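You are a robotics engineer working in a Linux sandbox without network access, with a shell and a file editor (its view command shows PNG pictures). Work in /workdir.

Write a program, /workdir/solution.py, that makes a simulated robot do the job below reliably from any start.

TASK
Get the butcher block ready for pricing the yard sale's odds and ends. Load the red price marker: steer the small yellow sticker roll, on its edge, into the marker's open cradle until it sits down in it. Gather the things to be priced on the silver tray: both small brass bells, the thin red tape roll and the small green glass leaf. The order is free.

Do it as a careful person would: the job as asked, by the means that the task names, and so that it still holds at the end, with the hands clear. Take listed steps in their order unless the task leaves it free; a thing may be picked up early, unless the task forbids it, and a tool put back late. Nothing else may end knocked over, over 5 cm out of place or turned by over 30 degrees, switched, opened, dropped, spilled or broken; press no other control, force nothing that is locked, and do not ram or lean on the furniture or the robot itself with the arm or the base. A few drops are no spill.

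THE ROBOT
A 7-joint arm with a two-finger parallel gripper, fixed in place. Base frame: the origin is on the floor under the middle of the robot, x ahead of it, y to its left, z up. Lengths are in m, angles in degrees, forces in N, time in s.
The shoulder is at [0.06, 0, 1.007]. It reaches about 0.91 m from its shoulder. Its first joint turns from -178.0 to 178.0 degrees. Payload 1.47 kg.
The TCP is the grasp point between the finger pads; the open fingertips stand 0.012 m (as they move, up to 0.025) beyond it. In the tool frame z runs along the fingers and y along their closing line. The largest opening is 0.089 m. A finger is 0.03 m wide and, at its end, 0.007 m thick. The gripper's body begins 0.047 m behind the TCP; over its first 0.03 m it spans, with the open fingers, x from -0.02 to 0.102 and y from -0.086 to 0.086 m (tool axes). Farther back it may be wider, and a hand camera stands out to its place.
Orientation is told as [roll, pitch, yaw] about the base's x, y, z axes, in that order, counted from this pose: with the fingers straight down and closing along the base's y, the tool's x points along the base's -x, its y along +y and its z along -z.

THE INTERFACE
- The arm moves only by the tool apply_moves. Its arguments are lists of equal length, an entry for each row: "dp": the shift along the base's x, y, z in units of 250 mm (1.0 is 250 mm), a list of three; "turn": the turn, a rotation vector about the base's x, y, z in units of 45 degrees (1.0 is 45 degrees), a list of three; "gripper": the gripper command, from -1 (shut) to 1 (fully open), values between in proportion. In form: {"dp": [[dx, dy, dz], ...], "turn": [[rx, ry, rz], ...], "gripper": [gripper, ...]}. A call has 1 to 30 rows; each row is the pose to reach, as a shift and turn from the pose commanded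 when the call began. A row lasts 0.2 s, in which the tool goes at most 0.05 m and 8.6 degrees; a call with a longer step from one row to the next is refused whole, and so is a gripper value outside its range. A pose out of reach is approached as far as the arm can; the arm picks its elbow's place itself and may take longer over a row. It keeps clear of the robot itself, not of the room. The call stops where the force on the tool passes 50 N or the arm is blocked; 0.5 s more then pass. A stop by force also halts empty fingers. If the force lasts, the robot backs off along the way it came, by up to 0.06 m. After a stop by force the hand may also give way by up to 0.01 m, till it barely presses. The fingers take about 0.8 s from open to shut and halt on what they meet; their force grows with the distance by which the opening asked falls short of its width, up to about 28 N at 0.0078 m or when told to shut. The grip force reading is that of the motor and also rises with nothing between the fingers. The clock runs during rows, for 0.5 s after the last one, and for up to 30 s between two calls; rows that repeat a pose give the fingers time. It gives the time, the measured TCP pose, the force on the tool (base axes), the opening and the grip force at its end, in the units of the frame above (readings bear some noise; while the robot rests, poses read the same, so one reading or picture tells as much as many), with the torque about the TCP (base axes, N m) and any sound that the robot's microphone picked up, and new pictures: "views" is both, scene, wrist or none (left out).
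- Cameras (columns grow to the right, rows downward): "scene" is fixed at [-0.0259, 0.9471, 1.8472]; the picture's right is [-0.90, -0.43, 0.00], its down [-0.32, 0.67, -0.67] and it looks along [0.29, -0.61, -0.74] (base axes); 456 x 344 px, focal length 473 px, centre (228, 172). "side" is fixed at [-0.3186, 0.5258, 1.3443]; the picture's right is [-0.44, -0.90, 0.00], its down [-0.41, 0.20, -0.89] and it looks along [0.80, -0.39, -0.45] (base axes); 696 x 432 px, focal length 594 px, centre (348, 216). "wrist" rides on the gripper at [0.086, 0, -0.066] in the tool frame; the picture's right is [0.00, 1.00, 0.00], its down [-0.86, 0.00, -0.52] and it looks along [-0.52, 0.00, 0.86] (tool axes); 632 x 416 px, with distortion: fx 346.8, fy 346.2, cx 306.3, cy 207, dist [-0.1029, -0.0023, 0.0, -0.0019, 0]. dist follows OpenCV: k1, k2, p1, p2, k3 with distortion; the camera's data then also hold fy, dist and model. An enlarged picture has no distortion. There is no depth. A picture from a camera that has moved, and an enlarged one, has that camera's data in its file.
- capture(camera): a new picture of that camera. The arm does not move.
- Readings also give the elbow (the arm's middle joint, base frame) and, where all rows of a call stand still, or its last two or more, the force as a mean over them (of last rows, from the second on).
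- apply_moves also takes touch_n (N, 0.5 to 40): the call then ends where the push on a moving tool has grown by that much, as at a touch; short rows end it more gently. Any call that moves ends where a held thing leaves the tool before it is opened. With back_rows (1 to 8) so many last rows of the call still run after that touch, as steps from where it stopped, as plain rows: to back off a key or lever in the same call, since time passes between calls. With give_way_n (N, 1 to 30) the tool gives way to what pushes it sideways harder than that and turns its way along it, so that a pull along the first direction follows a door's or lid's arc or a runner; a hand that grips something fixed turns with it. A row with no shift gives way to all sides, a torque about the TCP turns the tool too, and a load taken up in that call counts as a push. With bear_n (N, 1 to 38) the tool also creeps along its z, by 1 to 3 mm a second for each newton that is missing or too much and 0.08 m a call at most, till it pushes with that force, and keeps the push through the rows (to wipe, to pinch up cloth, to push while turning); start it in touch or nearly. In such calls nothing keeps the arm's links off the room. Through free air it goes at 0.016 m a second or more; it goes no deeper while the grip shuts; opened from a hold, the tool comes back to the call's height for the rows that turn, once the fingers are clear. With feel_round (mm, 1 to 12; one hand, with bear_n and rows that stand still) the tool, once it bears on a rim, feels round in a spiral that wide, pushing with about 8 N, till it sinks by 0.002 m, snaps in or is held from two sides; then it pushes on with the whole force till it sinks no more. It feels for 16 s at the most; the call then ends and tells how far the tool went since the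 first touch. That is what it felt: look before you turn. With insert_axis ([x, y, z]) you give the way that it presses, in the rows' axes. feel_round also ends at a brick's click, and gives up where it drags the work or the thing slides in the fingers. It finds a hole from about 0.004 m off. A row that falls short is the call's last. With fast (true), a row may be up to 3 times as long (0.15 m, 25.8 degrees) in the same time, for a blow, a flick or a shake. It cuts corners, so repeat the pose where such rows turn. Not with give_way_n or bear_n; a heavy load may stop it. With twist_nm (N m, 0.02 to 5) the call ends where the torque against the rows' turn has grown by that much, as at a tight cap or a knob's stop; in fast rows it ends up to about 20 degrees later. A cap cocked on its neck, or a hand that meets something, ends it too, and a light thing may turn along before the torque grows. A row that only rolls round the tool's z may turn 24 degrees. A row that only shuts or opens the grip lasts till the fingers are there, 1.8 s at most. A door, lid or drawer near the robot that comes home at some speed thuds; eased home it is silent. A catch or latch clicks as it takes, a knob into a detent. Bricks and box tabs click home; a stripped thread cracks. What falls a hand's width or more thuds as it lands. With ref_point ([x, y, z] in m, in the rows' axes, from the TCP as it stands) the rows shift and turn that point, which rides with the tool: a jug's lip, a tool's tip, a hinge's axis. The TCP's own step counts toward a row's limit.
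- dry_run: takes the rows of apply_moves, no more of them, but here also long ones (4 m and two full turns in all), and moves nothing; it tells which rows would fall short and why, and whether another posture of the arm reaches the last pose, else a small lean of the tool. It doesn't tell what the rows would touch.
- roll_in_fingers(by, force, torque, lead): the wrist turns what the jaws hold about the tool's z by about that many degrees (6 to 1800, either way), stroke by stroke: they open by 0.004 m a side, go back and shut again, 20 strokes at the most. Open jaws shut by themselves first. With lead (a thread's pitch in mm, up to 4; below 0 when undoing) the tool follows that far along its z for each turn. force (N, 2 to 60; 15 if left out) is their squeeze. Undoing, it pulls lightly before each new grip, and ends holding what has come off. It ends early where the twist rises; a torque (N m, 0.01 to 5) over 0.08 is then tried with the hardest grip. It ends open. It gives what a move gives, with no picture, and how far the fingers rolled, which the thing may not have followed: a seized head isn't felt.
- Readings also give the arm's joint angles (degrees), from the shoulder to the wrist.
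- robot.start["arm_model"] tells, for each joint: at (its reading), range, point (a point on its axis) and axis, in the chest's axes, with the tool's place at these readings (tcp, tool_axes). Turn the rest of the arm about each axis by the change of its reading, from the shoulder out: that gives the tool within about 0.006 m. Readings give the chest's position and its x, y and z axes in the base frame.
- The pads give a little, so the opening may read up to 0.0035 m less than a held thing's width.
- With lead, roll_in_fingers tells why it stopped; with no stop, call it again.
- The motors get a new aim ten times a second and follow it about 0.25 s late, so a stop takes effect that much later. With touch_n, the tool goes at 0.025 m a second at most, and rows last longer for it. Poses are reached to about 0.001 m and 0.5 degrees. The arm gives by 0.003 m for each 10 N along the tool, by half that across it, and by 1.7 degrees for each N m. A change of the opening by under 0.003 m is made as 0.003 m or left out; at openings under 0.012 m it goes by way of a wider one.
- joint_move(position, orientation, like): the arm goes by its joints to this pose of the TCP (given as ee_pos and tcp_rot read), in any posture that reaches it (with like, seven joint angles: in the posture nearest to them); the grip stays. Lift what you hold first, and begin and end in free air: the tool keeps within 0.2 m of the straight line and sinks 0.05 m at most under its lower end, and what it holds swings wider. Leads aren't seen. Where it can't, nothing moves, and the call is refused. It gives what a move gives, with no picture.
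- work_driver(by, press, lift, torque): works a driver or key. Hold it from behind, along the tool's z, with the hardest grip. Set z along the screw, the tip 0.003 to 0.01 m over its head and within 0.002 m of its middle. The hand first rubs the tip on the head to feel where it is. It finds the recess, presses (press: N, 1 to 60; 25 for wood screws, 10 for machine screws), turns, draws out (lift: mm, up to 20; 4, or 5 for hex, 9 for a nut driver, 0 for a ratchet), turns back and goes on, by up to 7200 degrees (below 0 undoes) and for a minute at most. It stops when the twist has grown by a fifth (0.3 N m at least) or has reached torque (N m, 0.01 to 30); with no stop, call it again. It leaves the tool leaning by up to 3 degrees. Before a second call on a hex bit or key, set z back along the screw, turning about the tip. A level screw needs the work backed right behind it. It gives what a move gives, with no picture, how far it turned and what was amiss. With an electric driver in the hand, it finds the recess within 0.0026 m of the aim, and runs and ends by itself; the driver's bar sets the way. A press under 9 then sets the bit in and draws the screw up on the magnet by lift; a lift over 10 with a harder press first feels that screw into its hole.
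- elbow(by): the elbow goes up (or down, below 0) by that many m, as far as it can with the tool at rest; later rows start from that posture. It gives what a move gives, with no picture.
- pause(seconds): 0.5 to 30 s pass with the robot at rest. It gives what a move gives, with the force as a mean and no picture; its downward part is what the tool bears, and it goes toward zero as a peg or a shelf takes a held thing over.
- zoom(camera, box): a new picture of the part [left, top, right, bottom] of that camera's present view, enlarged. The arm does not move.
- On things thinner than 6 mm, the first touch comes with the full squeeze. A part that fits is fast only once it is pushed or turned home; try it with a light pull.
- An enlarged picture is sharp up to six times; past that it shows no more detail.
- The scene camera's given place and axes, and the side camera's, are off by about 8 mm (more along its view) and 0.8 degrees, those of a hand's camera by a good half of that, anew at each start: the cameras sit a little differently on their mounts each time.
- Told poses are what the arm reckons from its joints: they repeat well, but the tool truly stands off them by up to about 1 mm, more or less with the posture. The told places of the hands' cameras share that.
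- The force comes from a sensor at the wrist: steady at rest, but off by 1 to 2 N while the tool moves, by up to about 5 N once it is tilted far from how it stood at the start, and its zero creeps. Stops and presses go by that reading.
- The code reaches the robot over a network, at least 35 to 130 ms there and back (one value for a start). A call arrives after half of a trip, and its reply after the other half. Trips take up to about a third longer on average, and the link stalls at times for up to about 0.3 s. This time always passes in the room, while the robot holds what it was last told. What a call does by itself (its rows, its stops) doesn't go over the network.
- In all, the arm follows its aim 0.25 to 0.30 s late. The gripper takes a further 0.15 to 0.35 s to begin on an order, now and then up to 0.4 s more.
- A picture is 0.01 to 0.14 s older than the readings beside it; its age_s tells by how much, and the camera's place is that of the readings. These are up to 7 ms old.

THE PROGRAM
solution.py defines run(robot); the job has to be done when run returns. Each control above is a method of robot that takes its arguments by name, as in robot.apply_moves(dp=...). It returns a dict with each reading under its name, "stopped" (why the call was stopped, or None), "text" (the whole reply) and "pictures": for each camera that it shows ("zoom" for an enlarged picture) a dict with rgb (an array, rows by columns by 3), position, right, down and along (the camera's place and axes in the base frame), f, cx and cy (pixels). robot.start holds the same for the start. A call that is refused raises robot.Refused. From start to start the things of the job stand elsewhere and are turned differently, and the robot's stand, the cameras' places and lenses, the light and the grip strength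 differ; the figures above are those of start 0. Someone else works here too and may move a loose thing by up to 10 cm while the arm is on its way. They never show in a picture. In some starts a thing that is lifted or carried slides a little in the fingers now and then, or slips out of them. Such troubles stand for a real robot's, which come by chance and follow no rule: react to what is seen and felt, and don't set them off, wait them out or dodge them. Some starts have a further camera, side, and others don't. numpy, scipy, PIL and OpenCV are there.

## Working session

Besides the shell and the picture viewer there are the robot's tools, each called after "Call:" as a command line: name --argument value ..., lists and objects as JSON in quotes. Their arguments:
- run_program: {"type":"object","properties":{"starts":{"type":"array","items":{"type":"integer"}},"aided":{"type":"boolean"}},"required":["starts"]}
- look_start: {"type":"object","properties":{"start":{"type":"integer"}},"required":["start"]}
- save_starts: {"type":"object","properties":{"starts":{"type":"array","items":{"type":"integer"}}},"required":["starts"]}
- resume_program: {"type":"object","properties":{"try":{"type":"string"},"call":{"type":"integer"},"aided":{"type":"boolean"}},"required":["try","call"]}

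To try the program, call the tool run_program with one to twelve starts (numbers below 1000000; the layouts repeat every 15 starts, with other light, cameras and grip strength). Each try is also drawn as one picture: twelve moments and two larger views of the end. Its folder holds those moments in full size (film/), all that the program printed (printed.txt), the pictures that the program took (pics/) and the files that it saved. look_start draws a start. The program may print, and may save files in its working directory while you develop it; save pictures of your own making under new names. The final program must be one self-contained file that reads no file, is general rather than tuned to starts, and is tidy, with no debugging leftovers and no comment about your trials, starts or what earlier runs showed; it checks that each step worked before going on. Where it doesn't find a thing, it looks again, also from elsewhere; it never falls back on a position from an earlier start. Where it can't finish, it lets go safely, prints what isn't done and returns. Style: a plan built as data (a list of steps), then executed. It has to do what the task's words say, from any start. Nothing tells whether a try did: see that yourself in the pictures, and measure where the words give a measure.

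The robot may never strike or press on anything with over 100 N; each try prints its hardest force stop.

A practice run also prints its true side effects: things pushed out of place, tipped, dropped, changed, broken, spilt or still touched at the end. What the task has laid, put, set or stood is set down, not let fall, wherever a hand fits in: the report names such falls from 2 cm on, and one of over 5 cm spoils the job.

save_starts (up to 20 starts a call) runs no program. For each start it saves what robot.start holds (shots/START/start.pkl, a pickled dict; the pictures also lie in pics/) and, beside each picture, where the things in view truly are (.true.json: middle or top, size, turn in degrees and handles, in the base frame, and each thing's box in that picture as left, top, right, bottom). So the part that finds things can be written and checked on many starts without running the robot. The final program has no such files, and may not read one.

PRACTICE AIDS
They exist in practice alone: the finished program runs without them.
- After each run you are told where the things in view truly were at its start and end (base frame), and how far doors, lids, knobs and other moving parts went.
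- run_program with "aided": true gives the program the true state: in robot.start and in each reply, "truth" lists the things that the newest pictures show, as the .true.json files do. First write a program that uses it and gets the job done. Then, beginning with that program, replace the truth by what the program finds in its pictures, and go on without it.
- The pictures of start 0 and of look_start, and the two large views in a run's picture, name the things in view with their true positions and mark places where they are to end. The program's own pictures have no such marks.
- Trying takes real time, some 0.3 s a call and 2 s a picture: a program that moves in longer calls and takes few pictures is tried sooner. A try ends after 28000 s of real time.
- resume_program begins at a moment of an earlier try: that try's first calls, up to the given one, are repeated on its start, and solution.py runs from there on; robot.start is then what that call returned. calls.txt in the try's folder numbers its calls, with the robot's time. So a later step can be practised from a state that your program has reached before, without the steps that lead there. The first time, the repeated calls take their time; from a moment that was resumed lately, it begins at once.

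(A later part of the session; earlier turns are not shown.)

```bash
cd /workdir && ls && cat src/00_head.py src/10_arm.py
```

```text
allfake.sh
ba.py
build.sh
cam0.pkl
caps.py
carve.py
dev1.py
dev2.py
dev3.py
dev_common.py
fake.py
handeye0.pkl
kin.py
lib0.py
mont.py
ortho.py
over.py
pics
runs
shots
showvox.py
solution.py
src
start0
t1.py
t2.py
t3.py
t4.py
t5.py
v
vox.pkl
"""Get the butcher block ready for pricing.

The sticker roll goes into the price marker's cradle; both bells, the red tape roll and the
glass leaf go on the tray. Things are found by fitting their shapes to the pictures, and every
move is checked against a model of the whole arm, since the wrist cannot feel a link's contact.
Lengths are in m and angles in degrees.
"""
from collections import namedtuple
from itertools import product

import cv2
import numpy as np
from scipy import ndimage, optimize
from scipy.spatial import ConvexHull
from scipy.spatial.transform import Rotation

TABLE = 0.805
UP = np.array([0.0, 0.0, 1.0])
HAND_DOWN = np.diag([-1.0, 1.0, -1.0])


class Trouble(Exception):
    """A step did not work out; the message says what was seen or felt."""


def turn(axis, degrees):
    return Rotation.from_rotvec(np.asarray(axis, float) * degrees, degrees=True).as_matrix()


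def heading(degrees):
    return np.array([np.cos(np.radians(degrees)), np.sin(np.radians(degrees)), 0.0])


def bearing(vector):
    return np.degrees(np.arctan2(vector[1], vector[0]))


def wrap(degrees, period=360.0):
    return (degrees + period / 2) % period - period / 2


def frame(position, axes=np.eye(3)):
    pose = np.eye(4)
    pose[:3, :3], pose[:3, 3] = axes, position
    return pose


def hand_pose(position, yaw, lean=0.0):
    """Fingers down, the camera looking towards yaw; a lean swings them that way."""
    return frame(position, Rotation.from_euler("ZY", (yaw, -lean), degrees=True).as_matrix() @ HAND_DOWN)


def shifted(pose, shift):
    return frame(pose[:3, 3] + shift, pose[:3, :3])


def placed(pose, points):
    return np.asarray(points, float) @ pose[:3, :3].T + pose[:3, 3]


def ring(radius, z, count=24):
    a = np.linspace(0, 2 * np.pi, count, endpoint=False)
    return np.c_[radius * np.cos(a), radius * np.sin(a), np.full(count, z)]


def apart(pose, other):
    return np.linalg.norm(pose[:3, 3] - other[:3, 3])


# ---------------------------------------------------------------- the arm's shape and reach

SHOULDER = np.array([0.06, 0.0, 1.007])
LINKS = ((0, 0, 0), (-90, 0, 0), (90, 0, 0.293), (90, 0.0525, 0), (90, 0.0775, 0.3425),
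         (90, 0, 0), (-90, 0.076, 0.097), (0, 0, 0.1498))
LOWEST_JOINTS = np.array([-150.0, -95, -90, 36, -110, -20, -163])
HIGHEST_JOINTS = np.array([150.0, 95, 90, 157, 110, 118, 163])
SLACK = np.array([15.0, 12, 25, 5, 20, 12, 6])
JOINT_COST = np.array([1.0, 1.0, 0.8, 0.8, 0.4, 0.4, 0.2])
FULL_OPENING = 0.0888
TOOL = 7
CAPSULES = (
    (1, (0, 0, -0.01), (0, 0, 0.085), 0.052),
    (1, (0, -0.108, 0.09), (0, -0.108, 0), 0.052),
    (2, (0, 0, -0.15), (0, 0, -0.06), 0.048),
    (2, (0.022, 0.012, -0.032), (0.05, 0.027, 0), 0.048),
    (2, (0.0525, -0.005, 0), (0.0525, -0.07, 0), 0.048),
    (3, (0.026, -0.028, 0.068), (0.0775, -0.085, 0.068), 0.048),
    (3, (0.0775, -0.085, 0.034), (0.0775, -0.085, 0), 0.048),
    (3, (0.0775, -0.115, 0), (0.0775, -0.19, 0), 0.048),
    (4, (0, 0.012, -0.125), (0, 0.048, -0.07), 0.046),
    (4, (0, 0.049, -0.045), (0, 0.05, 0), 0.044),
    (4, (0, 0.008, -0.09), (0, 0.02, -0.045), 0.04),
    (5, (0, 0, 0.02), (0.076, -0.003, 0), 0.044),
    (5, (0.076, 0.025, 0), (0.076, 0.1, 0), 0.044),
    (TOOL, (0, -0.018, -0.125), (0, -0.018, -0.08), 0.038),
    (TOOL, (0, 0.018, -0.125), (0, 0.018, -0.08), 0.038),
    (TOOL, (-0.012, -0.036, -0.063), (-0.012, 0.036, -0.063), 0.02),
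    (TOOL, (0.012, -0.036, -0.063), (0.012, 0.036, -0.063), 0.02),
    (TOOL, (-0.045, 0, -0.088), (-0.045, 0, -0.11), 0.026),
    (TOOL, (0.05, 0, -0.11), (0.068, 0, -0.095), 0.016),
    (TOOL, (0.087, -0.005, -0.073), (0.087, 0.005, -0.073), 0.026),
)


def link_frames(joints):
    """Frames of the seven links and of the TCP, for each row of joint angles."""
    joints = np.atleast_2d(joints)
    angles = np.radians(np.c_[joints, np.zeros(len(joints))])
    angles[:, 3] = np.pi - angles[:, 3]
    frames = np.empty((len(joints), 8, 4, 4))
    pose = frame(SHOULDER)
    for i, (twist, a, d) in enumerate(LINKS):
        ct, st = np.cos(np.radians(twist)), np.sin(np.radians(twist))
        c, s = np.cos(angles[:, i]), np.sin(angles[:, i])
        step = np.tile([[0, 0, 0, a], [0, 0, -st, -st * d], [0, 0, ct, ct * d], [0, 0, 0, 1]],
                       (len(joints), 1, 1))
        step[:, :3, 0] = np.c_[c, s * ct, s * st]
        step[:, :3, 1] = np.c_[-s, c * ct, c * st]
        pose = frames[:, i] = pose @ step
    return frames


def tool_pose(joints):
    return link_frames(joints)[0, TOOL]


def solve(joints, goals, rounds=25):
    """Least joint motion to the goal poses, as the arm itself tracks; also which got there."""
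    joints = np.array(joints, float, ndmin=2)
    for _ in range(rounds):
        frames = link_frames(joints)
        tool = frames[:, TOOL]
        twist = Rotation.from_matrix(goals[..., :3, :3] @ tool[:, :3, :3].transpose(0, 2, 1))
        miss = np.c_[goals[..., :3, 3] - tool[:, :3, 3], twist.as_rotvec()]
        if np.abs(miss).max() < 1e-4:
            break
        axes = frames[:, :7, :3, 2] * np.array([1, 1, 1, -1, 1, 1, 1])[:, None]
        levers = tool[:, None, :3, 3] - frames[:, :7, :3, 3]
        rates = np.concatenate([np.cross(axes, levers), axes], axis=2)
        normal = rates.transpose(0, 2, 1) @ rates + 1e-5 * np.eye(6)
        step = np.degrees((rates @ np.linalg.solve(normal, miss[:, :, None]))[:, :, 0])
        joints += step / np.maximum(1, np.abs(step).max(axis=1, keepdims=True) / 20)
    return joints, np.abs(miss).max(axis=1) < 1e-3


def in_range(joints, slack=0.0):
    return ((joints > LOWEST_JOINTS - slack) & (joints < HIGHEST_JOINTS + slack)).all(axis=-1)


def postures(goals, swivels):
    """Joint angles for each goal pose, the elbow swung aside by about its swivel."""
    goals = np.asarray(goals)
    aside = bearing((goals[:, :3, 3] - 0.2 * goals[:, :3, 2] - SHOULDER).T)
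    seeds = np.tile([0.0, 0, 0, 100, 0, 75, 0], (len(goals), 1))
    seeds[:, 0], seeds[:, 2] = aside + swivels, -swivels
    seeds[:, 1] = -0.5 * np.abs(swivels)
    level = link_frames(seeds)[:, TOOL, :3, :3].transpose(0, 2, 1) @ goals[:, :3, :3]
    seeds[:, 6] = bearing(level[:, :2, 0].T)
    joints, reached = solve(seeds, goals)
    joints = wrap(joints)
    return joints, reached & in_range(joints)


def part_way(start, end, share):
    """The poses that share of the straight way from start to end."""
    spin = Rotation.from_matrix(end[..., :3, :3] @ np.swapaxes(start[..., :3, :3], -1, -2))
    poses = start + share * (end - start)
    poses[..., :3, :3] = Rotation.from_rotvec(share * spin.as_rotvec()).as_matrix() @ start[..., :3, :3]
    return poses


def tip_depth(opening):
    """How far the fingertips stand beyond the TCP: they swing on links 55 mm long."""
    return np.sqrt(0.055 ** 2 - (opening / 2 - 0.0089) ** 2) - 0.030


def arm_balls(opening, load=()):
    """The arm as rows of (link, x, y, z, radius), with balls for what it holds."""
    rows = []
    for link, start, end, radius in CAPSULES:
        count = 2 + int(np.linalg.norm(np.subtract(end, start)) / (0.8 * radius))
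        rows += [(link, *point, radius) for point in np.linspace(start, end, count)]
    tip = tip_depth(opening)
    for side in (-1, 1):
        for out, back, radius in ((0.024, 0.074, 0.019), (0.018, 0.054, 0.018), (0.007, 0.036, 0.016)):
            rows.append((TOOL, 0, side * (opening / 2 + out), tip - back, radius))
        rows += [(TOOL, x, side * (opening / 2 + 0.004), tip - back, 0.007)
                 for x in (-0.009, 0.009) for back in (0.007, 0.02)]
    return np.array(rows + [(TOOL, *ball) for ball in load])


class Cone:
    """An upright solid of revolution with a straight side."""

    def __init__(self, foot, top, radius, top_radius=None, middle=(0, 0)):
        self.middle, self.foot, self.top, self.radius = middle, foot, top, radius
        self.flare = 0.0 if top_radius is None else top_radius - radius

    def distance(self, points):
        out = np.hypot(points[..., 0] - self.middle[0], points[..., 1] - self.middle[1]) - self.radius
        up, height = points[..., 2] - self.foot, self.top - self.foot
        t = np.clip((out * self.flare + up * height) / (self.flare ** 2 + height ** 2), 0, 1)
        side = np.hypot(out - t * self.flare, up - t * height)
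        ends = np.maximum(-up, up - height)
        within = out < self.flare * np.clip(up / height, 0, 1)
        return np.where(within, np.maximum(ends, -side), side)


class Block:
    """A box, given by its ranges along x, y and z."""

    def __init__(self, *ranges):
        self.middle, self.half = np.mean(ranges, axis=1), np.ptp(ranges, axis=1) / 2
        self.corners = np.array(list(product(*ranges)))

    def distance(self, points):
        out = np.abs(points - self.middle) - self.half
        return np.linalg.norm(np.maximum(out, 0), axis=-1) + np.minimum(out.max(axis=-1), 0)


POST = Cone(0.7, 2.0, 0.045, middle=(-0.095, 0.17))
PEDESTAL = Cone(0.7, 1.05, 0.065, middle=SHOULDER)


class Space:
    """Where the arm is free: its gap to the things, to a level below and to itself.

    A gap to a low thing counts `ease` times its size: only the hand can meet those, and it feels
    them. A fence is a convex outline and a ceiling that the TCP has to keep within.
    """

    def __init__(self, things, level, balls, ease=2.0, fence=None):
        self.things, self.level, self.ease, self.fence = things, level, ease, fence
        self.links, self.balls = balls[:, 0].astype(int), balls[:, 1:]

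    def gaps(self, joints):
        frames = link_frames(joints)
        carriers = frames[:, self.links]
        points = (carriers[..., :3, :3] @ self.balls[:, :3, None])[..., 0] + carriers[..., :3, 3]
        radii, hand = self.balls[:, 3], self.links == TOOL
        near, far = self.links <= 2, (self.links >= 5) & (radii > 0.017)
        between = np.linalg.norm(points[:, near, None] - points[:, None, far], axis=-1)
        gaps = [self.ease * (points[..., 2] - self.level - radii),
                POST.distance(points) - radii - 0.01,
                PEDESTAL.distance(points[:, far]) - radii[far] - 0.01,
                (between - radii[near, None]).min(axis=1) - radii[far] - 0.01]
        for thing in self.things:
            if thing.shape.tall:
                gaps.append(thing.distance(points) - radii - np.where(hand, 0.0, 0.012))
            else:
                gaps.append(self.ease * (thing.distance(points[:, hand]) - radii[hand]))
        if self.fence is not None:
            gaps.append(-frames[:, TOOL, :, 3] @ self.fence.T)
        return np.min([part.min(axis=1) for part in gaps], axis=0)

    def hop_gap(self, start, end):
        count = 2 + int(effort(start, end) / 1.5)
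        return self.gaps(np.linspace(start, end, count)).min()

    def glide_gaps(self, joints, ends):
        """Least gap, and last joint angles, of straight tool moves from each row of joints."""
        joints = np.atleast_2d(joints)
        starts = link_frames(joints)[:, TOOL]
        count = 1 + int(np.abs((ends - starts)[:, :3] * [0.12, 0.12, 0.12, 1]).max() / 0.025)
        gap = np.full(len(joints), np.inf)
        for i in range(count):
            joints, reached = solve(joints, part_way(starts, ends, (i + 1) / count), 6)
            gap = np.where(reached & in_range(joints, SLACK), np.minimum(gap, self.gaps(joints)), -1)
        return gap, joints


def tightness(gap):
    return np.clip(1 - gap / 0.05, 0, None) ** 2


def effort(joints, others):
    return np.linalg.norm((others - joints) * JOINT_COST, axis=-1)


class Route:
    """The search for a way between two postures that keeps a wanted gap, except close to its ends."""

    def __init__(self, space, start, goal, wanted):
        self.space, self.ends, self.wanted = space, np.array([start, goal]), wanted
        self.end_gaps = space.gaps(self.ends) - 0.004

    def free_part(self, start, end):
        """The postures on the straight way from start to end, as far as it is free; and if all of it is."""
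        line = np.linspace(start, end, 2 + int(effort(start, end) / 1.5))[1:]
        needed = (self.end_gaps + 0.04 * self.wanted * effort(line[:, None], self.ends)).min(axis=1)
        for first in range(0, len(line), 24):
            part = slice(first, first + 24)
            tight = self.space.gaps(line[part]) < np.minimum(needed[part], self.wanted)
            if tight.any():
                return line[:first + tight.argmax()], False
        return line, True

    def search(self, targets):
        """Grow a tree from either end towards the targets until the two meet."""
        trees = [[[end]] for end in self.ends]
        for count, target in enumerate([self.ends[1], *targets]):
            tips = []
            for tree in trees[::-1 if count % 2 else 1]:
                branch = tree[np.argmin(effort(target, np.array([branch[-1] for branch in tree])))]
                line, arrived = self.free_part(branch[-1], target)
                line = line if arrived else line[:-2]
                tree += [branch + [joints] for joints in line[::-10]]
                if not len(line):
                    break
                target = line[-1]
                tips.append(branch + [target])
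            if len(tips) == 2 and arrived:
                first, second = tips[::-1 if count % 2 else 1]
                return first + second[-2::-1]
        return None

    def shorten(self, way, rng):
        """Cut the way's corners, and draw the remaining ones in."""
        for _ in range(4):
            way = self.skipping(way)
            for i in list(range(1, len(way) - 1)) * 6:
                straight = way[i - 1] + rng.uniform(0.2, 0.8) * (way[i + 1] - way[i - 1])
                corner = way[i] + rng.random(7) ** 2 * (straight - way[i])
                if self.free_part(way[i - 1], corner)[1] and self.free_part(corner, way[i + 1])[1]:
                    way[i] = corner
        return self.skipping(way)[1:]

    def skipping(self, way):
        kept, i = way[:1], 0
        while i < len(way) - 1:
            i = next(j for j in range(len(way) - 1, i, -1) if j == i + 1 or self.free_part(way[i], way[j])[1])
            kept.append(way[i])
        return kept


def find_path(space, start, goal, rng):
    """Joint waypoints from start to goal with as wide a gap as can be had, or None."""
    for wanted, count in ((0.04, 400), (0.028, 600), (0.018, 1200)):
        route = Route(space, start, goal, wanted)
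        way = route.search(way_samples(space, route.ends, count, rng))
        if way:
            return route.shorten(way, rng)
    return None


def way_samples(space, ends, count, rng):
    """Free postures to try: most with the fingers down and drawn in between the ends, some near an end."""
    def between(values, margin):
        return rng.uniform(min(values) - margin, max(values) + margin, count)

    tools = link_frames(ends)[:, TOOL, :3, 3]
    outs = (tools - SHOULDER)[:, :2]
    reaches = 0.16 + rng.random(count) ** 1.5 * (np.linalg.norm(outs, axis=1).max() - 0.12)
    heights = rng.uniform(space.level + 0.04, tools[:, 2].max() + 0.06, count)
    goals = [hand_pose((*(SHOULDER + reach * heading(aside))[:2], height), aside + 180, rng.normal() * 10)
             for aside, reach, height in zip(between(bearing(outs.T), 15), reaches, heights)]
    joints, reached = postures(goals, between([0, *-ends[:, 2]], 20))
    joints[:, 6] = between(ends[:, 6], 30)
    near = ends[rng.integers(2, size=count // 4)] + rng.normal(size=(count // 4, 7)) * 8 / JOINT_COST
    joints = rng.permutation(np.vstack([joints[reached], near]))
    return joints[in_range(joints, SLACK) & (space.gaps(joints) > 0.015)]


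def hops(start, way):
    """The way cut into pieces short enough for one joint move each."""
    pieces = []
    for begin, end in zip([start] + way, way):
        count = 1 + int(effort(begin, end) / 40)
        pieces += list(np.linspace(begin, end, count + 1)[1:])
    return pieces
```

```bash
cd /workdir && cat src/20_drive.py src/30_things.py
```

```text
# ---------------------------------------------------------------- driving the arm

class Arm:
    """The robot's controls, with the newest readings and the pose last commanded."""

    def __init__(self, robot):
        self.robot, self.command = robot, 1.0
        self.note(robot.start)

    def note(self, reply, aim=None):
        self.joints = np.array(reply["joint angles"])
        self.opening, self.force = reply["opening"], np.array(reply["force"])
        axes = Rotation.from_euler("xyz", reply["tcp_rot"], degrees=True).as_matrix()
        self.pose = frame(reply["ee_pos"], axes @ HAND_DOWN)
        stopped = reply["stopped"]
        arrived = aim is not None and not stopped and apart(aim, self.pose) < 0.004
        self.aim = aim if arrived else self.pose
        return stopped

    def glide(self, end, step=0.03, **options):
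        """Move the tool in a straight line; returns why it was stopped, if it was."""
        shift = end[:3, 3] - self.aim[:3, 3]
        spin = Rotation.from_matrix(end[:3, :3] @ self.aim[:3, :3].T).as_rotvec(degrees=True)
        count = int(np.clip(np.ceil(max(np.linalg.norm(shift) / step, np.linalg.norm(spin) / 6)), 1, 30))
        shares = np.arange(1, count + 1)[:, None] / count
        reply = self.robot.apply_moves(dp=(shares * shift / 0.25).tolist(), turn=(shares * spin / 45).tolist(),
                                       gripper=[self.command] * count, **options)
        return self.note(reply, end)

    def grip(self, opening):
        self.command = float(np.clip(2 * opening / FULL_OPENING - 1, -1, 1))
        reply = self.robot.apply_moves(dp=[[0, 0, 0]] * 2, turn=[[0, 0, 0]] * 2, gripper=[self.command] * 2)
        return self.note(reply, self.aim)

    def hop(self, joints):
        """Move joint by joint; where the robot refuses that, the tool glides there."""
        pose = tool_pose(joints)
        angles = Rotation.from_matrix(pose[:3, :3] @ HAND_DOWN).as_euler("xyz", degrees=True)
        try:
            reply = self.robot.joint_move(position=pose[:3, 3].tolist(), orientation=angles.tolist(),
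                                          like=joints.tolist())
        except self.robot.Refused:
            return self.glide(pose)
        return self.note(reply, pose)


# ---------------------------------------------------------------- the things

Grip = namedtuple("Grip", "yaws leans lean_cost aside corner height beyond opening width")
Grip.__doc__ = """How a thing is taken: the hand's yaws against it, its leans and what ten degrees of
lean cost; how far aside of its middle the pads meet, and how far towards a leaning finger's low
corner; the fingertips' height over its foot and how far beyond that they feel for the ground;
the opening on the way in and the width once held."""
Shape = namedtuple("Shape", "solids period grip bulk tall", defaults=(0, None, (), False))

ALL_ROUND = range(0, 360, 15)
ROLL_RADIUS = 0.0285
SEAT = 0.049
TRAY_FLOOR = 0.005
TRAY_ROOM = np.array([0.098, 0.068])

LAMP = Shape([Cone(0, 0.02, 0.085), Cone(0, 0.5, 0.028), Cone(0.457, 0.675, 0.152, 0.06)], tall=True)
CARTON = Shape([Block((-0.075, 0.075), (-0.0425, 0.0425), (0, 0.115))], 180)
STACK = Shape([Cone(0, 0.084, 0.059)])
MARKER = Shape([Block((-0.065, 0.05), (-0.149, 0.035), (0, 0.055)), Block((-0.05, 0.05), (-0.125, -0.033), (0, 0.075)),
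                Block((-0.021, 0.021), (-0.034, 0.034), (0, 0.067)), Cone(0, 0.101, 0.022, middle=(0, -0.069))], 360)
TRAY = Shape([Block((x - 0.004, x + 0.004), (-0.08, 0.08), (0, 0.012)) for x in (-0.106, 0.106)]
             + [Block((-0.11, 0.11), (y - 0.004, y + 0.004), (0, 0.012)) for y in (-0.076, 0.076)], 180)
ROLL = Shape([Block((-0.015, 0.015), (-0.026, 0.026), (0, 0.057))], 180,
             Grip((-90, 90), range(-40, 41, 5), 6, 0, 0, 0.027, 0, 0.055, 0.03),
             [(0, 0, ROLL_RADIUS, 0.031)])
TAPE = Shape([Cone(0, 0.012, 0.046)], 0,
             Grip(ALL_ROUND, (-10, 0, 10), 80, 0.038, 0, 0.0025, 0, 0.036, 0.016),
             np.c_[ring(0.038, 0.006, 12), np.full(12, 0.009)])
BELL = Shape([Cone(0, 0.034, 0.016, 0.006)], 0,
             Grip(ALL_ROUND, range(-45, 46, 5), 25, 0, 0.011, 0, 0.005, 0.048, 0.029),
             [(0, 0, 0.014, 0.017)])
LEAF = Shape([Block((-0.04, 0.036), (-0.006, 0.006), (0, 0.005)), Block((-0.016, 0.016), (-0.026, 0.026), (0, 0.005))], 180,
             Grip((0, 180), (-9, -6, -4, -2, 0, 2, 4, 6, 9), 500, 0, 0, 0, 0.008, 0.064, 0.05),
             [(x, y, 0.003, 0.007) for x, y in ((-0.035, 0), (0.031, 0), *product((-0.012, 0.012), (-0.02, 0.02)))])


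class Thing:
    """A shape at its place: x, y and z of its foot, and its yaw."""

    def __init__(self, shape, place):
        self.shape, self.place = shape, np.array(place, float)
        self.pose = frame(self.place[:3], turn(UP, self.place[3]))

    def local(self, points):
        return (points - self.pose[:3, 3]) @ self.pose[:3, :3]

    def distance(self, points):
        points = self.local(points)
        return np.min([solid.distance(points) for solid in self.shape.solids], axis=0)


def grasps(thing):
    """Tool poses that take the thing, and what each costs."""
    grip, poses, costs = thing.shape.grip, [], []
    tip = tip_depth(grip.opening if grip.beyond else grip.width)
    for yaw, lean, aside in product(grip.yaws, grip.leans, {-grip.aside, grip.aside}):
        hand = hand_pose((0, 0, 0), yaw, lean)
        pinch = placed(hand, (np.clip(lean / 20, -1, 1) * grip.corner, aside, tip))
        lowest = placed(hand, (np.sign(lean) * 0.014, 0, tip))
        poses.append(thing.pose @ shifted(hand, (-pinch[0], -pinch[1], grip.height - lowest[2])))
        costs.append(grip.lean_cost * (lean / 10) ** 2)
    return np.array(poses), np.array(costs, float)
```

```bash
cd /workdir && cat src/50_job.py dev_common.py dev3.py fake.py allfake.sh build.sh
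```

```text
# ---------------------------------------------------------------- the job

Step = namedtuple("Step", "thing host spot")

PLAN = (
    Step("sticker roll", "price marker", (0.0, 0.0)),
    Step("first bell", "tray", (0.07, 0.043)),
    Step("second bell", "tray", (0.02, 0.043)),
    Step("red tape roll", "tray", (-0.049, 0.0)),
    Step("glass leaf", "tray", (0.052, -0.026)),
)
SWIVELS = np.array([-70.0, -45, -20, 0, 25, 45, 70])
ATTEMPTS = 4


class Job:
    """The skills that the plan's steps are made of."""

    def __init__(self, robot):
        self.arm, self.rng = Arm(robot), np.random.default_rng(0)
        self.sight = Sight(robot, self.arm)
        self.things = self.sight.things
        self.level = TABLE + 0.125
        self.held = self.hold = None
        self.misses = []

    # ---- moving

    def space(self, close_to=None, opening=None):
        """The free space on the way, or, for the last stretch, close to the named things."""
        opening = self.arm.opening if opening is None else opening
        others = [thing for name, thing in self.things.items() if name not in (self.held, *(close_to or ()))]
        if close_to is not None:
            return Space(others, 0.0, arm_balls(opening), ease=4.0)
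        if not self.held:
            return Space(others, self.level, arm_balls(opening))
        bulk = np.array(self.things[self.held].shape.bulk)
        balls = arm_balls(opening, np.c_[placed(self.hold, bulk[:, :3]), bulk[:, 3]])
        outline = ConvexHull(self.sight.ground).equations
        fence = np.vstack([np.insert(outline, 2, 0, axis=1) - (0, 0, 0, 0.04), (0, 0, 1, -TABLE - 0.23)])
        return Space(others, self.level, balls, fence=fence)

    def moved(self, stopped):
        """Check a move that should have met nothing."""
        self.check_hold()
        if stopped:
            raise Trouble(f"a move was stopped ({stopped})")

    def check_hold(self):
        if self.held and self.arm.opening < 0.45 * self.things[self.held].shape.grip.width:
            name, self.held = self.held, None
            self.sight.lose(name, placed(self.arm.pose, self.hold[:3, 3]))
            raise Trouble(f"the {name} is no longer in the fingers")

    def back_off(self):
        """Glide to where the arm has more room, as long as it stands close to something."""
        ways = np.array([way for way in product((-1, 0, 1), repeat=3) if any(way)])
        ways = 0.04 * ways / np.linalg.norm(ways, axis=1, keepdims=True)
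        space = self.space()
        for _ in range(4):
            now = space.gaps(self.arm.joints)[0]
            ends = np.array([shifted(self.arm.aim, way) for way in ways])
            least, joints = space.glide_gaps(np.tile(self.arm.joints, (len(ends), 1)), ends)
            gaps = np.where(least > now, space.gaps(joints), -1)
            if now > 0.035 or gaps.max() < now + 0.005:
                return
            self.moved(self.arm.glide(ends[gaps.argmax()]))

    def travel(self, goal):
        """Go to these joint angles, planning anew where the arm took another posture."""
        space = self.space()
        for _ in range(5):
            way = find_path(space, self.arm.joints, goal, self.rng)
            if way is None:
                return False
            pieces = hops(self.arm.joints, way)
            for joints in pieces:
                self.moved(self.arm.hop(joints))
                strayed = np.diff(link_frames([joints, self.arm.joints])[:, :, :3, 3], axis=0)
                if joints is pieces[-1]:
                    return True
                if np.abs(strayed).max() > 0.02 or abs(joints[6] - self.arm.joints[6]) > 60:
                    break
        return False

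    def reach(self, goals, costs, backs, close_to=None):
        """Go to the best of the goals, shifted by its entry in backs; returns that goal and that shift."""
        index = np.repeat(np.arange(len(goals)), len(SWIVELS))
        joints, reached = postures(goals[index], np.tile(SWIVELS, len(goals)))
        index, joints = index[reached], joints[reached]
        if not len(index):
            raise Trouble("the place is out of reach")

        def price(gaps):
            return costs[index] + 0.4 * effort(self.arm.joints, joints) + 400 * tightness(gaps) + 1e4 * (gaps < 0.008)

        gaps = self.space(close_to).gaps(joints)
        best = np.argsort(price(gaps))[:80]
        index, joints, gaps = index[best], joints[best], gaps[best]
        hovers = np.array([shifted(goals[i], backs[i]) for i in index])
        passing, joints = self.space(close_to).glide_gaps(joints, hovers)
        gaps = np.min([gaps, passing, self.space().gaps(joints)], axis=0)
        prices = price(gaps)
        for _ in range(5):
            i = prices.argmin()
            if gaps[i] >= 0.008 and self.travel(joints[i]):
                return goals[index[i]], backs[index[i]]
            prices += 200 * (effort(joints[i], joints) < 30)
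        raise Trouble("there is no free way to the place")

    def lower(self, goal, back, beyond, close_to):
        """Feel the way in against `back`, to `beyond` the goal; returns how far short of it that ended."""
        if self.space(close_to).glide_gaps(self.arm.joints, goal[None])[0][0] < 0.002:
            raise Trouble("the way in is too tight")
        back = back / np.linalg.norm(back)
        for depth, step, push in ((0.04, 0.02, 4), (0.012, 0.01, 3), (-beyond, 0.0012, 2)):
            for _ in range(2):
                stopped = self.arm.glide(shifted(goal, depth * back), step, touch_n=push)
                self.check_hold()
                short = (self.arm.pose - goal)[:3, 3] @ back
                if not stopped or short < 0.004:
                    break
            if stopped:
                break
        return short

    def withdraw(self, back):
        self.moved(self.arm.glide(shifted(self.arm.aim, back), 0.015))

    # ---- looking

    def look_at(self, point, distances=(0.28, 0.35, 0.42)):
        """Take a picture of the point, from a side that it has not been seen from lately."""
        poses, costs = viewpoints(point, distances, self.things.values(), self.sight.eyes_on(point))
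        self.reach(poses, costs, np.zeros((len(poses), 3)))
        return self.sight.snap()

    def survey(self):
        """Look over the block from all round the lamp and find what stands on it."""
        self.sight.find_lamp()
        self.back_off()
        lamp = self.things["lamp"].place
        side = np.sign(np.cross(lamp[:3] - SHOULDER, self.arm.pose[:3, 3] - SHOULDER)[2]) or 1
        for angle in (135, 45, -45, -135):
            try:
                self.look_at(lamp[:3] + 0.22 * heading(bearing(SHOULDER - lamp[:3]) - side * angle))
            except Trouble as trouble:
                print(f"survey: {trouble}")
            self.sight.find_all()
            if self.things.keys() >= {"carton", "tape stack", "price marker"}:
                self.level = TABLE + 0.015

    def locate(self, name):
        """Look for a thing that is not where it was, ever farther from there."""
        near = self.sight.missing[name]
        for radius, angle in ((0, 0), (0, 0), (0.15, 0), (0.15, 120), (0.15, 240)):
            if name in self.things:
                return
            self.look_at(np.r_[near[:2], TABLE] + radius * heading(angle))
            self.sight.search(name)
        if name not in self.things:
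            raise Trouble(f"the {name} is nowhere to be seen")

    def close_in(self, name, options, close_to):
        """Hover before the best of the options; look, and start over if the named thing has moved."""
        for _ in range(4):
            if name not in self.things:
                self.locate(name)
            before = self.things[name]
            goal, back = self.reach(*options(before), close_to)
            self.sight.snap()
            if self.sight.follow(name):
                now = self.things[name]
                goal, planned = now.pose @ np.linalg.inv(before.pose) @ goal, goal
                if now.shape is before.shape and apart(goal, planned) < 0.012 and abs(now.place[3] - before.place[3]) < 12:
                    return goal, back
        raise Trouble(f"the {name} does not stay where it was seen")

    # ---- handling

    def pick(self, name):
        def options(thing):
            self.arm.grip(thing.shape.grip.opening)
            goals, costs = grasps(thing)
            for miss in self.misses:
                alike = np.abs(goals[:, :3, 1] @ miss[:3, 1]) > 0.9
                costs += 250 * (alike & (np.linalg.norm((goals - miss)[:, :3, 3], axis=1) < 0.025))
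            return goals, costs + self.sight.clutter(goals, thing), drawn_in(goals, -0.075 * goals[:, :3, 2])

        close_to = (name, "tape stack") if name == "red tape roll" else (name,)
        goal, back = self.close_in(name, options, close_to)
        thing = self.things[name]
        grip = thing.shape.grip
        self.misses.append(goal)
        short = self.lower(goal, back, grip.beyond, close_to)
        if short > 0.004:
            self.withdraw(0.7 * back)
            raise Trouble(f"the fingers met something {short * 1000:.0f} mm short of their grip on the {name}")
        self.arm.grip(0)
        if not 0.6 * grip.width < self.arm.opening < grip.width + 0.005:
            width = self.arm.opening
            self.arm.grip(grip.opening)
            self.withdraw(back)
            raise Trouble(f"the fingers shut to {width * 1000:.0f} mm on the {name}")
        self.held, self.hold = name, np.linalg.inv(self.arm.pose) @ thing.pose
        self.withdraw(0.8 * back)
        self.misses.clear()

    def placements(self, step, host):
        """Tool poses that set the held thing down on its host, their costs and the ways back up."""
        shape = self.things[self.held].shape
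        if host.shape is MARKER:
            rests = [(frame((0, 0, SEAT + ROLL_RADIUS), turn(UP, yaw) @ turn((1, 0, 0), lean)) @ frame(-ROLL_RADIUS * UP), 0)
                     for yaw, lean in product((0, 180), range(-60, 61, 5))]
        else:
            rests = self.free_rests(step, host, shape)
        goals = host.pose @ np.array([pose for pose, _ in rests]) @ np.linalg.inv(self.hold)
        costs = np.array([cost for _, cost in rests]) + 1.5 * np.degrees(np.arccos(np.clip(-goals[:, 2, 2], -1, 1)))
        backs = np.tile(0.065 * UP, (len(goals), 1))
        return goals, costs, backs if host.shape is MARKER else drawn_in(goals, backs)

    def free_rests(self, step, tray, shape):
        """Poses on the tray, near the step's spot, that keep clear of its rim and of what lies on it."""
        bulk, rests = np.array(shape.bulk), []
        others = [thing for name, thing in self.things.items() if name != self.held and thing is not tray]
        shifts = sorted(product(np.arange(-20, 21) * 0.008, np.arange(-14, 15) * 0.008), key=np.linalg.norm)
        for shift in shifts:
            poses = np.array([frame(np.r_[np.add(step.spot, shift), TRAY_FLOOR], turn(UP, yaw)) for yaw in ALL_ROUND])
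            points = np.array([placed(pose, bulk[:, :3]) for pose in poses])
            free = (np.abs(points[..., :2]) + bulk[:, 3:] < TRAY_ROOM).all(axis=(1, 2))
            for other in others:
                free &= (other.distance(placed(tray.pose, points)) - bulk[:, 3]).min(axis=1) > 0.003
            rests += [(pose @ frame((0, 0, 0), turn(self.hold[1, :3], lean)), 6000 * np.linalg.norm(shift) + 20 * abs(lean))
                      for pose in poses[free] for lean in (-5, 0, 5)]
            if len(rests) > 300:
                break
        if not rests:
            raise Trouble("there is no room on the tray")
        return rests

    def put(self, step):
        close_to = (step.host,) if step.host == "price marker" else ()
        goal, back = self.close_in(step.host, lambda host: self.placements(step, host), close_to)
        short = self.lower(goal, back, 0.008, close_to)
        if short > 0.008:
            self.withdraw(0.6 * back)
            raise Trouble(f"the {step.thing} met something {short * 1000:.0f} mm over its place")
        self.let_go(back)

    def let_go(self, back):
        name, self.held = self.held, None
        shape, pose = self.things[name].shape, self.arm.pose @ self.hold
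        bulk = np.mean(shape.bulk, axis=0)[:3]
        foot = placed(pose, bulk) - bulk[2] * UP
        self.things[name] = Thing(shape, (*foot, bearing(pose[:2, 0]) if shape.period else 0))
        self.arm.grip(min(shape.grip.opening, self.arm.opening + 0.016))
        self.withdraw(back)
        self.sight.snap()
        self.sight.follow(name)

    # ---- the plan

    def done(self, step):
        if self.held == step.thing or not {step.thing, step.host} <= self.things.keys():
            return False
        thing, host = self.things[step.thing], self.things[step.host]
        x, y, z = host.local(thing.place[:3])
        if host.shape is MARKER:
            return thing.shape is ROLL and np.hypot(x, y) < 0.007 and abs(z - SEAT) < 0.006
        points = host.local(placed(thing.pose, np.array(thing.shape.bulk)[:, :3]))
        return z < 0.016 and (np.abs(points[:, :2]) < TRAY_ROOM).all()

    def carry_out(self, step):
        for _ in range(ATTEMPTS):
            try:
                if not self.held:
                    self.pick(step.thing)
                self.put(step)
                if self.done(step):
                    return
                raise Trouble(f"the {step.thing} is not seen in its place")
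            except Trouble as trouble:
                print(f"{step.thing}: {trouble}")


def drawn_in(goals, backs):
    """The ways back from the goals, slanted towards the shoulder for those at the edge of the reach."""
    out = (goals[:, :3, 3] + backs - 0.25 * goals[:, :3, 2] - SHOULDER) * (1, 1, 0)
    reach = np.linalg.norm(out, axis=1, keepdims=True)
    return backs - np.clip(reach - 0.68, 0, 0.02) * out / reach


def viewpoints(point, distances, things, eyes):
    """Tool poses with a clear view of the point; steep views and new sides cost least."""
    hands = np.array([hand_pose((0, 0, 0), yaw, lean) for yaw in ALL_ROUND for lean in (-40, -25, -10, 5, 20)
                      for _ in distances])
    spans = np.tile(distances, len(hands) // len(distances))[:, None]
    backs = -hands[:, :3, :3] @ LINE_OF_SIGHT
    hands[:, :3, 3] = point + spans * backs - hands[:, :3, :3] @ EYE
    line = point + np.linspace(0.15, 1, 18)[:, None, None] * spans * backs
    hidden = np.min([thing.distance(line) for thing in things], axis=(0, 1)) < 0.01
    costs = 400 * hidden + 250 * (1 - backs[:, 2]) + 300 * (spans.max() - spans[:, 0])
    for eye in eyes:
        costs += 300 * (backs @ (eye - point) > 0.9 * np.linalg.norm(eye - point))
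    return hands, costs


import pickle,time
np.set_printoptions(precision=4,suppress=True,linewidth=200)
class Spy:
    def __init__(s,robot):
        s._r=robot; s.start=robot.start; s.Refused=robot.Refused; s.log=[('start',{},robot.start)]; s.t=time.time()
    def __getattr__(s,n):
        f=getattr(s._r,n)
        def g(**k):
            try: r=f(**k)
            except s.Refused as e:
                print('   REFUSED',n,e,k); s.log.append(('refused',k,{})); raise
            s.log.append((n,k,r))
            if 'ee_pos' in r:
                x=''
                if n=='joint_move': x='dev %.1f'%np.linalg.norm(np.array(r['joint angles'])-k['like'])
                extra=[l for l in r['text'].split('\n') if l.split(':')[0] not in ('t','ee_pos','tcp_rot','force','ft_torque','opening','grasp_force','joint angles','elbow','chest position','chest axes','truth') and not l.startswith('joints allow')]
                print('   #%d %s t%.1f'%(len(s.log)-1,n[:5],r['t']),r['ee_pos'],r['tcp_rot'],'F',r['force'],'w',r['opening'],r['grasp_force'],[round(a) for a in r['joint angles']],x,r['stopped'] or '',' | '.join(extra)[:200])
            return r
        return g
    def save(s):
        import copy
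        out=[]
        for n,k,r in s.log:
            out.append((n,k,r))
        pickle.dump(out,open('log.pkl','wb')); print('real time %.0f'%(time.time()-s.t))
def run(robot):
    spy=Spy(robot)
    try: work(spy)
    finally: spy.save()
EYE=np.array([0.086,0,-0.066]); LINE_OF_SIGHT=np.array([-0.55,0,0.835])
NAMES={'wavy table lamp':('lamp',LAMP),'clock box':('carton',CARTON),'masking tape roll':('tape stack',STACK),'price marker cradle':('price marker',MARKER),'silver tray':('tray',TRAY),
 'price sticker roll':('sticker roll',ROLL),'electrical tape roll':('red tape roll',TAPE),'leaf suncatcher':('glass leaf',LEAF),'small brass bell':('bell',BELL)}
class Sight:
    def __init__(s,robot,arm): s.robot,s.arm,s.things,s.missing=robot,arm,{},{}; s.truth=robot.start['truth']; s.eyes=[]; s.all=[robot.start['truth']]; s.rod=None
    @property
    def ground(s):
        s.g=getattr(s,'g',[])+[t.place[:2] for t in s.things.values()]
        if 'tray' in s.things: s.g+=list(placed(s.things['tray'].pose,[(x,y,0) for x in (-.1,.1) for y in (-.07,.07)])[:,:2])
        return s.g
    def parse(s,truth):
        out={}
        for t in truth:
            if t['name']=='hanging rod': s.rod=t
            if t['name'] not in NAMES: continue
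            n,sh=NAMES[t['name']]; p=np.array(t.get('centre',t.get('top'))); z=t.get('foot_top_z',[TABLE])[0]; y=t['yaw'] if sh.period else 0
            if sh is LAMP: z=TABLE
            if sh is LEAF: p=p+0.0035*heading(y)
            if t.get('tilt',0)>20: print('TILTED',t); continue
            out.setdefault(n,[]).append(Thing(sh,(p[0],p[1],z,y)))
        return out
    def snap(s):
        r=s.robot.capture(camera='wrist'); s.truth=r['truth']; s.all.append(s.truth); s.eyes.append(np.array(r['pictures']['wrist']['position']))
    def eyes_on(s,p): return s.eyes[-1:] if s.missing else []
    def find_lamp(s): s.things['lamp']=s.parse(s.truth)['lamp'][0]
    def find_all(s):
        for T in s.all:
            for n,v in s.parse(T).items():
                if n!='bell': s.things[n]=v[0]
                elif len(v)==2:
                    v.sort(key=lambda t:t.distance(s.things['lamp'].place[:3])); s.things['second bell'],s.things['first bell']=v
    def get(s,name,near):
        v=s.parse(s.truth).get('bell' if 'bell' in name else name,[])
        if 'bell' in name:
            o=s.things.get('first bell' if name=='second bell' else 'second bell')
            if o is not None: v=[t for t in v if apart(t.pose,o.pose)>0.02]
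        return min(v,key=lambda t:np.linalg.norm(t.place[:2]-near[:2])) if v else None
    def follow(s,name):
        old=s.things[name]; t=s.get(name,old.place)
        if t is None:
            if name!='lamp': s.lose(name,old.place[:3])
            return False
        if old.shape.period: t=Thing(t.shape,(*t.place[:3],old.place[3]+wrap(t.place[3]-old.place[3],old.shape.period)))
        if apart(t.pose,old.pose)>0.004: print('MOVED',name,old.place,t.place)
        s.things[name]=t; return True
    def lose(s,name,p):
        print('LOST',name,p); s.things.pop(name,None); s.missing[name]=p; s.robot.capture(camera='scene')
    def search(s,name):
        t=s.get(name,s.missing[name])
        if t is not None: s.things[name]=t; del s.missing[name]; print('REFOUND',name,t.place)
        elif len(s.eyes)>30: raise SystemExit
    def clutter(s,goals,thing):
        if thing.shape is not BELL or s.rod is None: return 0
        rod=Thing(Shape([Block((-.135,.135),(-.005,.005),(0,.009))]),(*s.rod['centre'][:2],TABLE,s.rod['yaw']))
        P=np.array([placed(g,[(x,y,0.022) for x in (-.015,0,.015) for y in (-.031,.031)]) for g in goals])
        return 150*(rod.distance(P).min(axis=1)<0.003)
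def work(robot):
    job=Job(robot); t0=time.process_time()
    try:
        job.survey()
        for step in PLAN:
            print('STEP',step.thing,'cpu %.0f'%(time.process_time()-t0)); job.carry_out(step); print('DONE' if job.done(step) else 'NOT DONE',step.thing)
            if job.held: break
        else:
            job.look_at(job.things['tray'].place[:3]); robot.capture(camera='scene')
    except (Trouble,SystemExit) as e: print('GAVE UP',e)
# kinematic stand-in for the robot: checks the planning without the simulator
import sys,pickle,json,time,copy
src=open('solution.py').read(); G={}; exec(compile(src,'solution.py','exec'),G); globals().update({k:v for k,v in G.items() if not k.startswith('__')})
class Fake:
    class Refused(Exception): pass
    def __init__(s,i):
        s.start=pickle.load(open(f'shots/{i}/start.pkl','rb')); T={}
        for c in ['scene','wrist','side']:
            for t in json.load(open(f'shots/{i}/pics/000_{c}.true.json'))['things']: T[t['name'],tuple(t.get('centre',t.get('top',[])))]=t
        s.T=list(T.values()); lamp=[t for t in s.T if t['name']=='wavy table lamp'][0]
        if not any(t['name']=='clock box' for t in s.T): s.T.append(dict(name='clock box',centre=list(lamp['centre']+turn(UP,lamp['yaw'])@[.121,.115,0]),yaw=lamp['yaw']+62))
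        s.start['truth']=s.T; s.q=np.array(s.start['joint angles']); s.w=0.0888; s.t=0; s.n=0; s.held=None; s.cmd=1; s.least=1; s.lamp=Thing(LAMP,(*lamp['centre'][:2],TABLE,0))
    def rep(s):
        P=tool_pose(s.q); s.n+=1
        if s.held: t,h,z=s.held; M=P@h; t['centre']=list(M[:3,3]); t['yaw']=bearing(M[:2,0]); t['foot_top_z']=[M[2,3]-z,0]
        return {'stopped':None,'text':'','t':s.t,'ee_pos':list(P[:3,3].round(4)),'tcp_rot':list(Rotation.from_matrix(P[:3,:3]@HAND_DOWN).as_euler('xyz',degrees=True).round(2)),'force':[0,0,0],'opening':s.w,'grasp_force':0,'joint angles':list(s.q)}
    def joint_move(s,position,orientation,like):
        g=Space([s.lamp],0,arm_balls(s.w)).hop_gap(s.q,np.array(like)); s.least=min(s.least,g); s.q=np.array(like); s.t+=1.5; return s.rep()
    def apply_moves(s,dp,turn,gripper,touch_n=None):
        P=tool_pose(s.q); floor=None
        for d,r in zip(dp,turn):
            if touch_n and np.linalg.norm(dp[0])*.25<0.0013 and np.linalg.norm(d)*.25>0.0125: break
            s.q=solve(s.q,frame(P[:3,3]+np.array(d)*.25,Rotation.from_rotvec(np.array(r)*45,degrees=True).as_matrix()@P[:3,:3]))[0][0]
        s.t+=0.5+max(0.2*len(dp),np.linalg.norm(dp[-1])*10 if touch_n else 0)
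        if gripper[-1]!=s.cmd:
            s.cmd=gripper[-1]; s.w=(s.cmd+1)/2*.0888; s.held=None; s.t+=0.7
            if s.cmd==-1:
                W={'price sticker roll':.03,'electrical tape roll':.016,'leaf suncatcher':.05,'small brass bell':.029}
                t=min([t for t in s.T if t['name'] in W],key=lambda t:np.linalg.norm(t['centre']-P[:3,3])); s.w=W[t['name']]
                s.held=t,np.linalg.inv(P)@frame(t['centre'],G['turn'](UP,t['yaw'])),t['centre'][2]-t['foot_top_z'][0]
                print('    grasp',t['name'],'yaw %.0f lean %.0f'%(bearing(-P[:2,0]),np.degrees(np.arccos(-P[2,2]))),s.q.round())
        return s.rep()
    def capture(s,camera): return {'truth':copy.deepcopy(s.T),'pictures':{camera:{'position':placed(tool_pose(s.q),EYE)}}}
def spy_path(space,a,b,rng,orig=G['find_path']):
    t=time.time(); w=orig(space,a,b,rng)
    if w is None or VERB: print('    path',a.round(),b.round(),'ends',space.gaps([a,b]).round(3),'->',w and [round(float(space.hop_gap(x,y)),3) for x,y in zip([a]+w,w)],'%.1fs'%(time.time()-t))
    return w
G['find_path']=spy_path
import os; VERB=os.environ.get('V')
if __name__=='__main__':
  for i in map(int,sys.argv[1:]):
    print('== start',i); f=Fake(i); t=time.time(); work(f); print('robot time %.0f calls %d least lamp gap %.3f cpu %.0f'%(f.t,f.n,f.least,time.time()-t))
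(OMP_NUM_THREADS=1 python3 fake.py 0 1 2 3 4 5 6 7 > v/f1.txt 2>&1 &  OMP_NUM_THREADS=1 python3 fake.py 8 9 10 11 12 13 14 > v/f2.txt 2>&1; wait); cat v/f1.txt v/f2.txt | grep -v "^STEP\|^found\|^DONE" | sed 's/ *grasp.* \(.*\) yaw \(.*\) lean \([0-9]*\).*/\1 \2\/\3;/; s/  */ /g' | awk '{printf "%s ", $0} /robot time/{print ""}' | cut -c1-520
cat src/00_head.py src/10_arm.py src/20_drive.py src/30_things.py src/50_job.py dev_common.py $1 > solution.py
```

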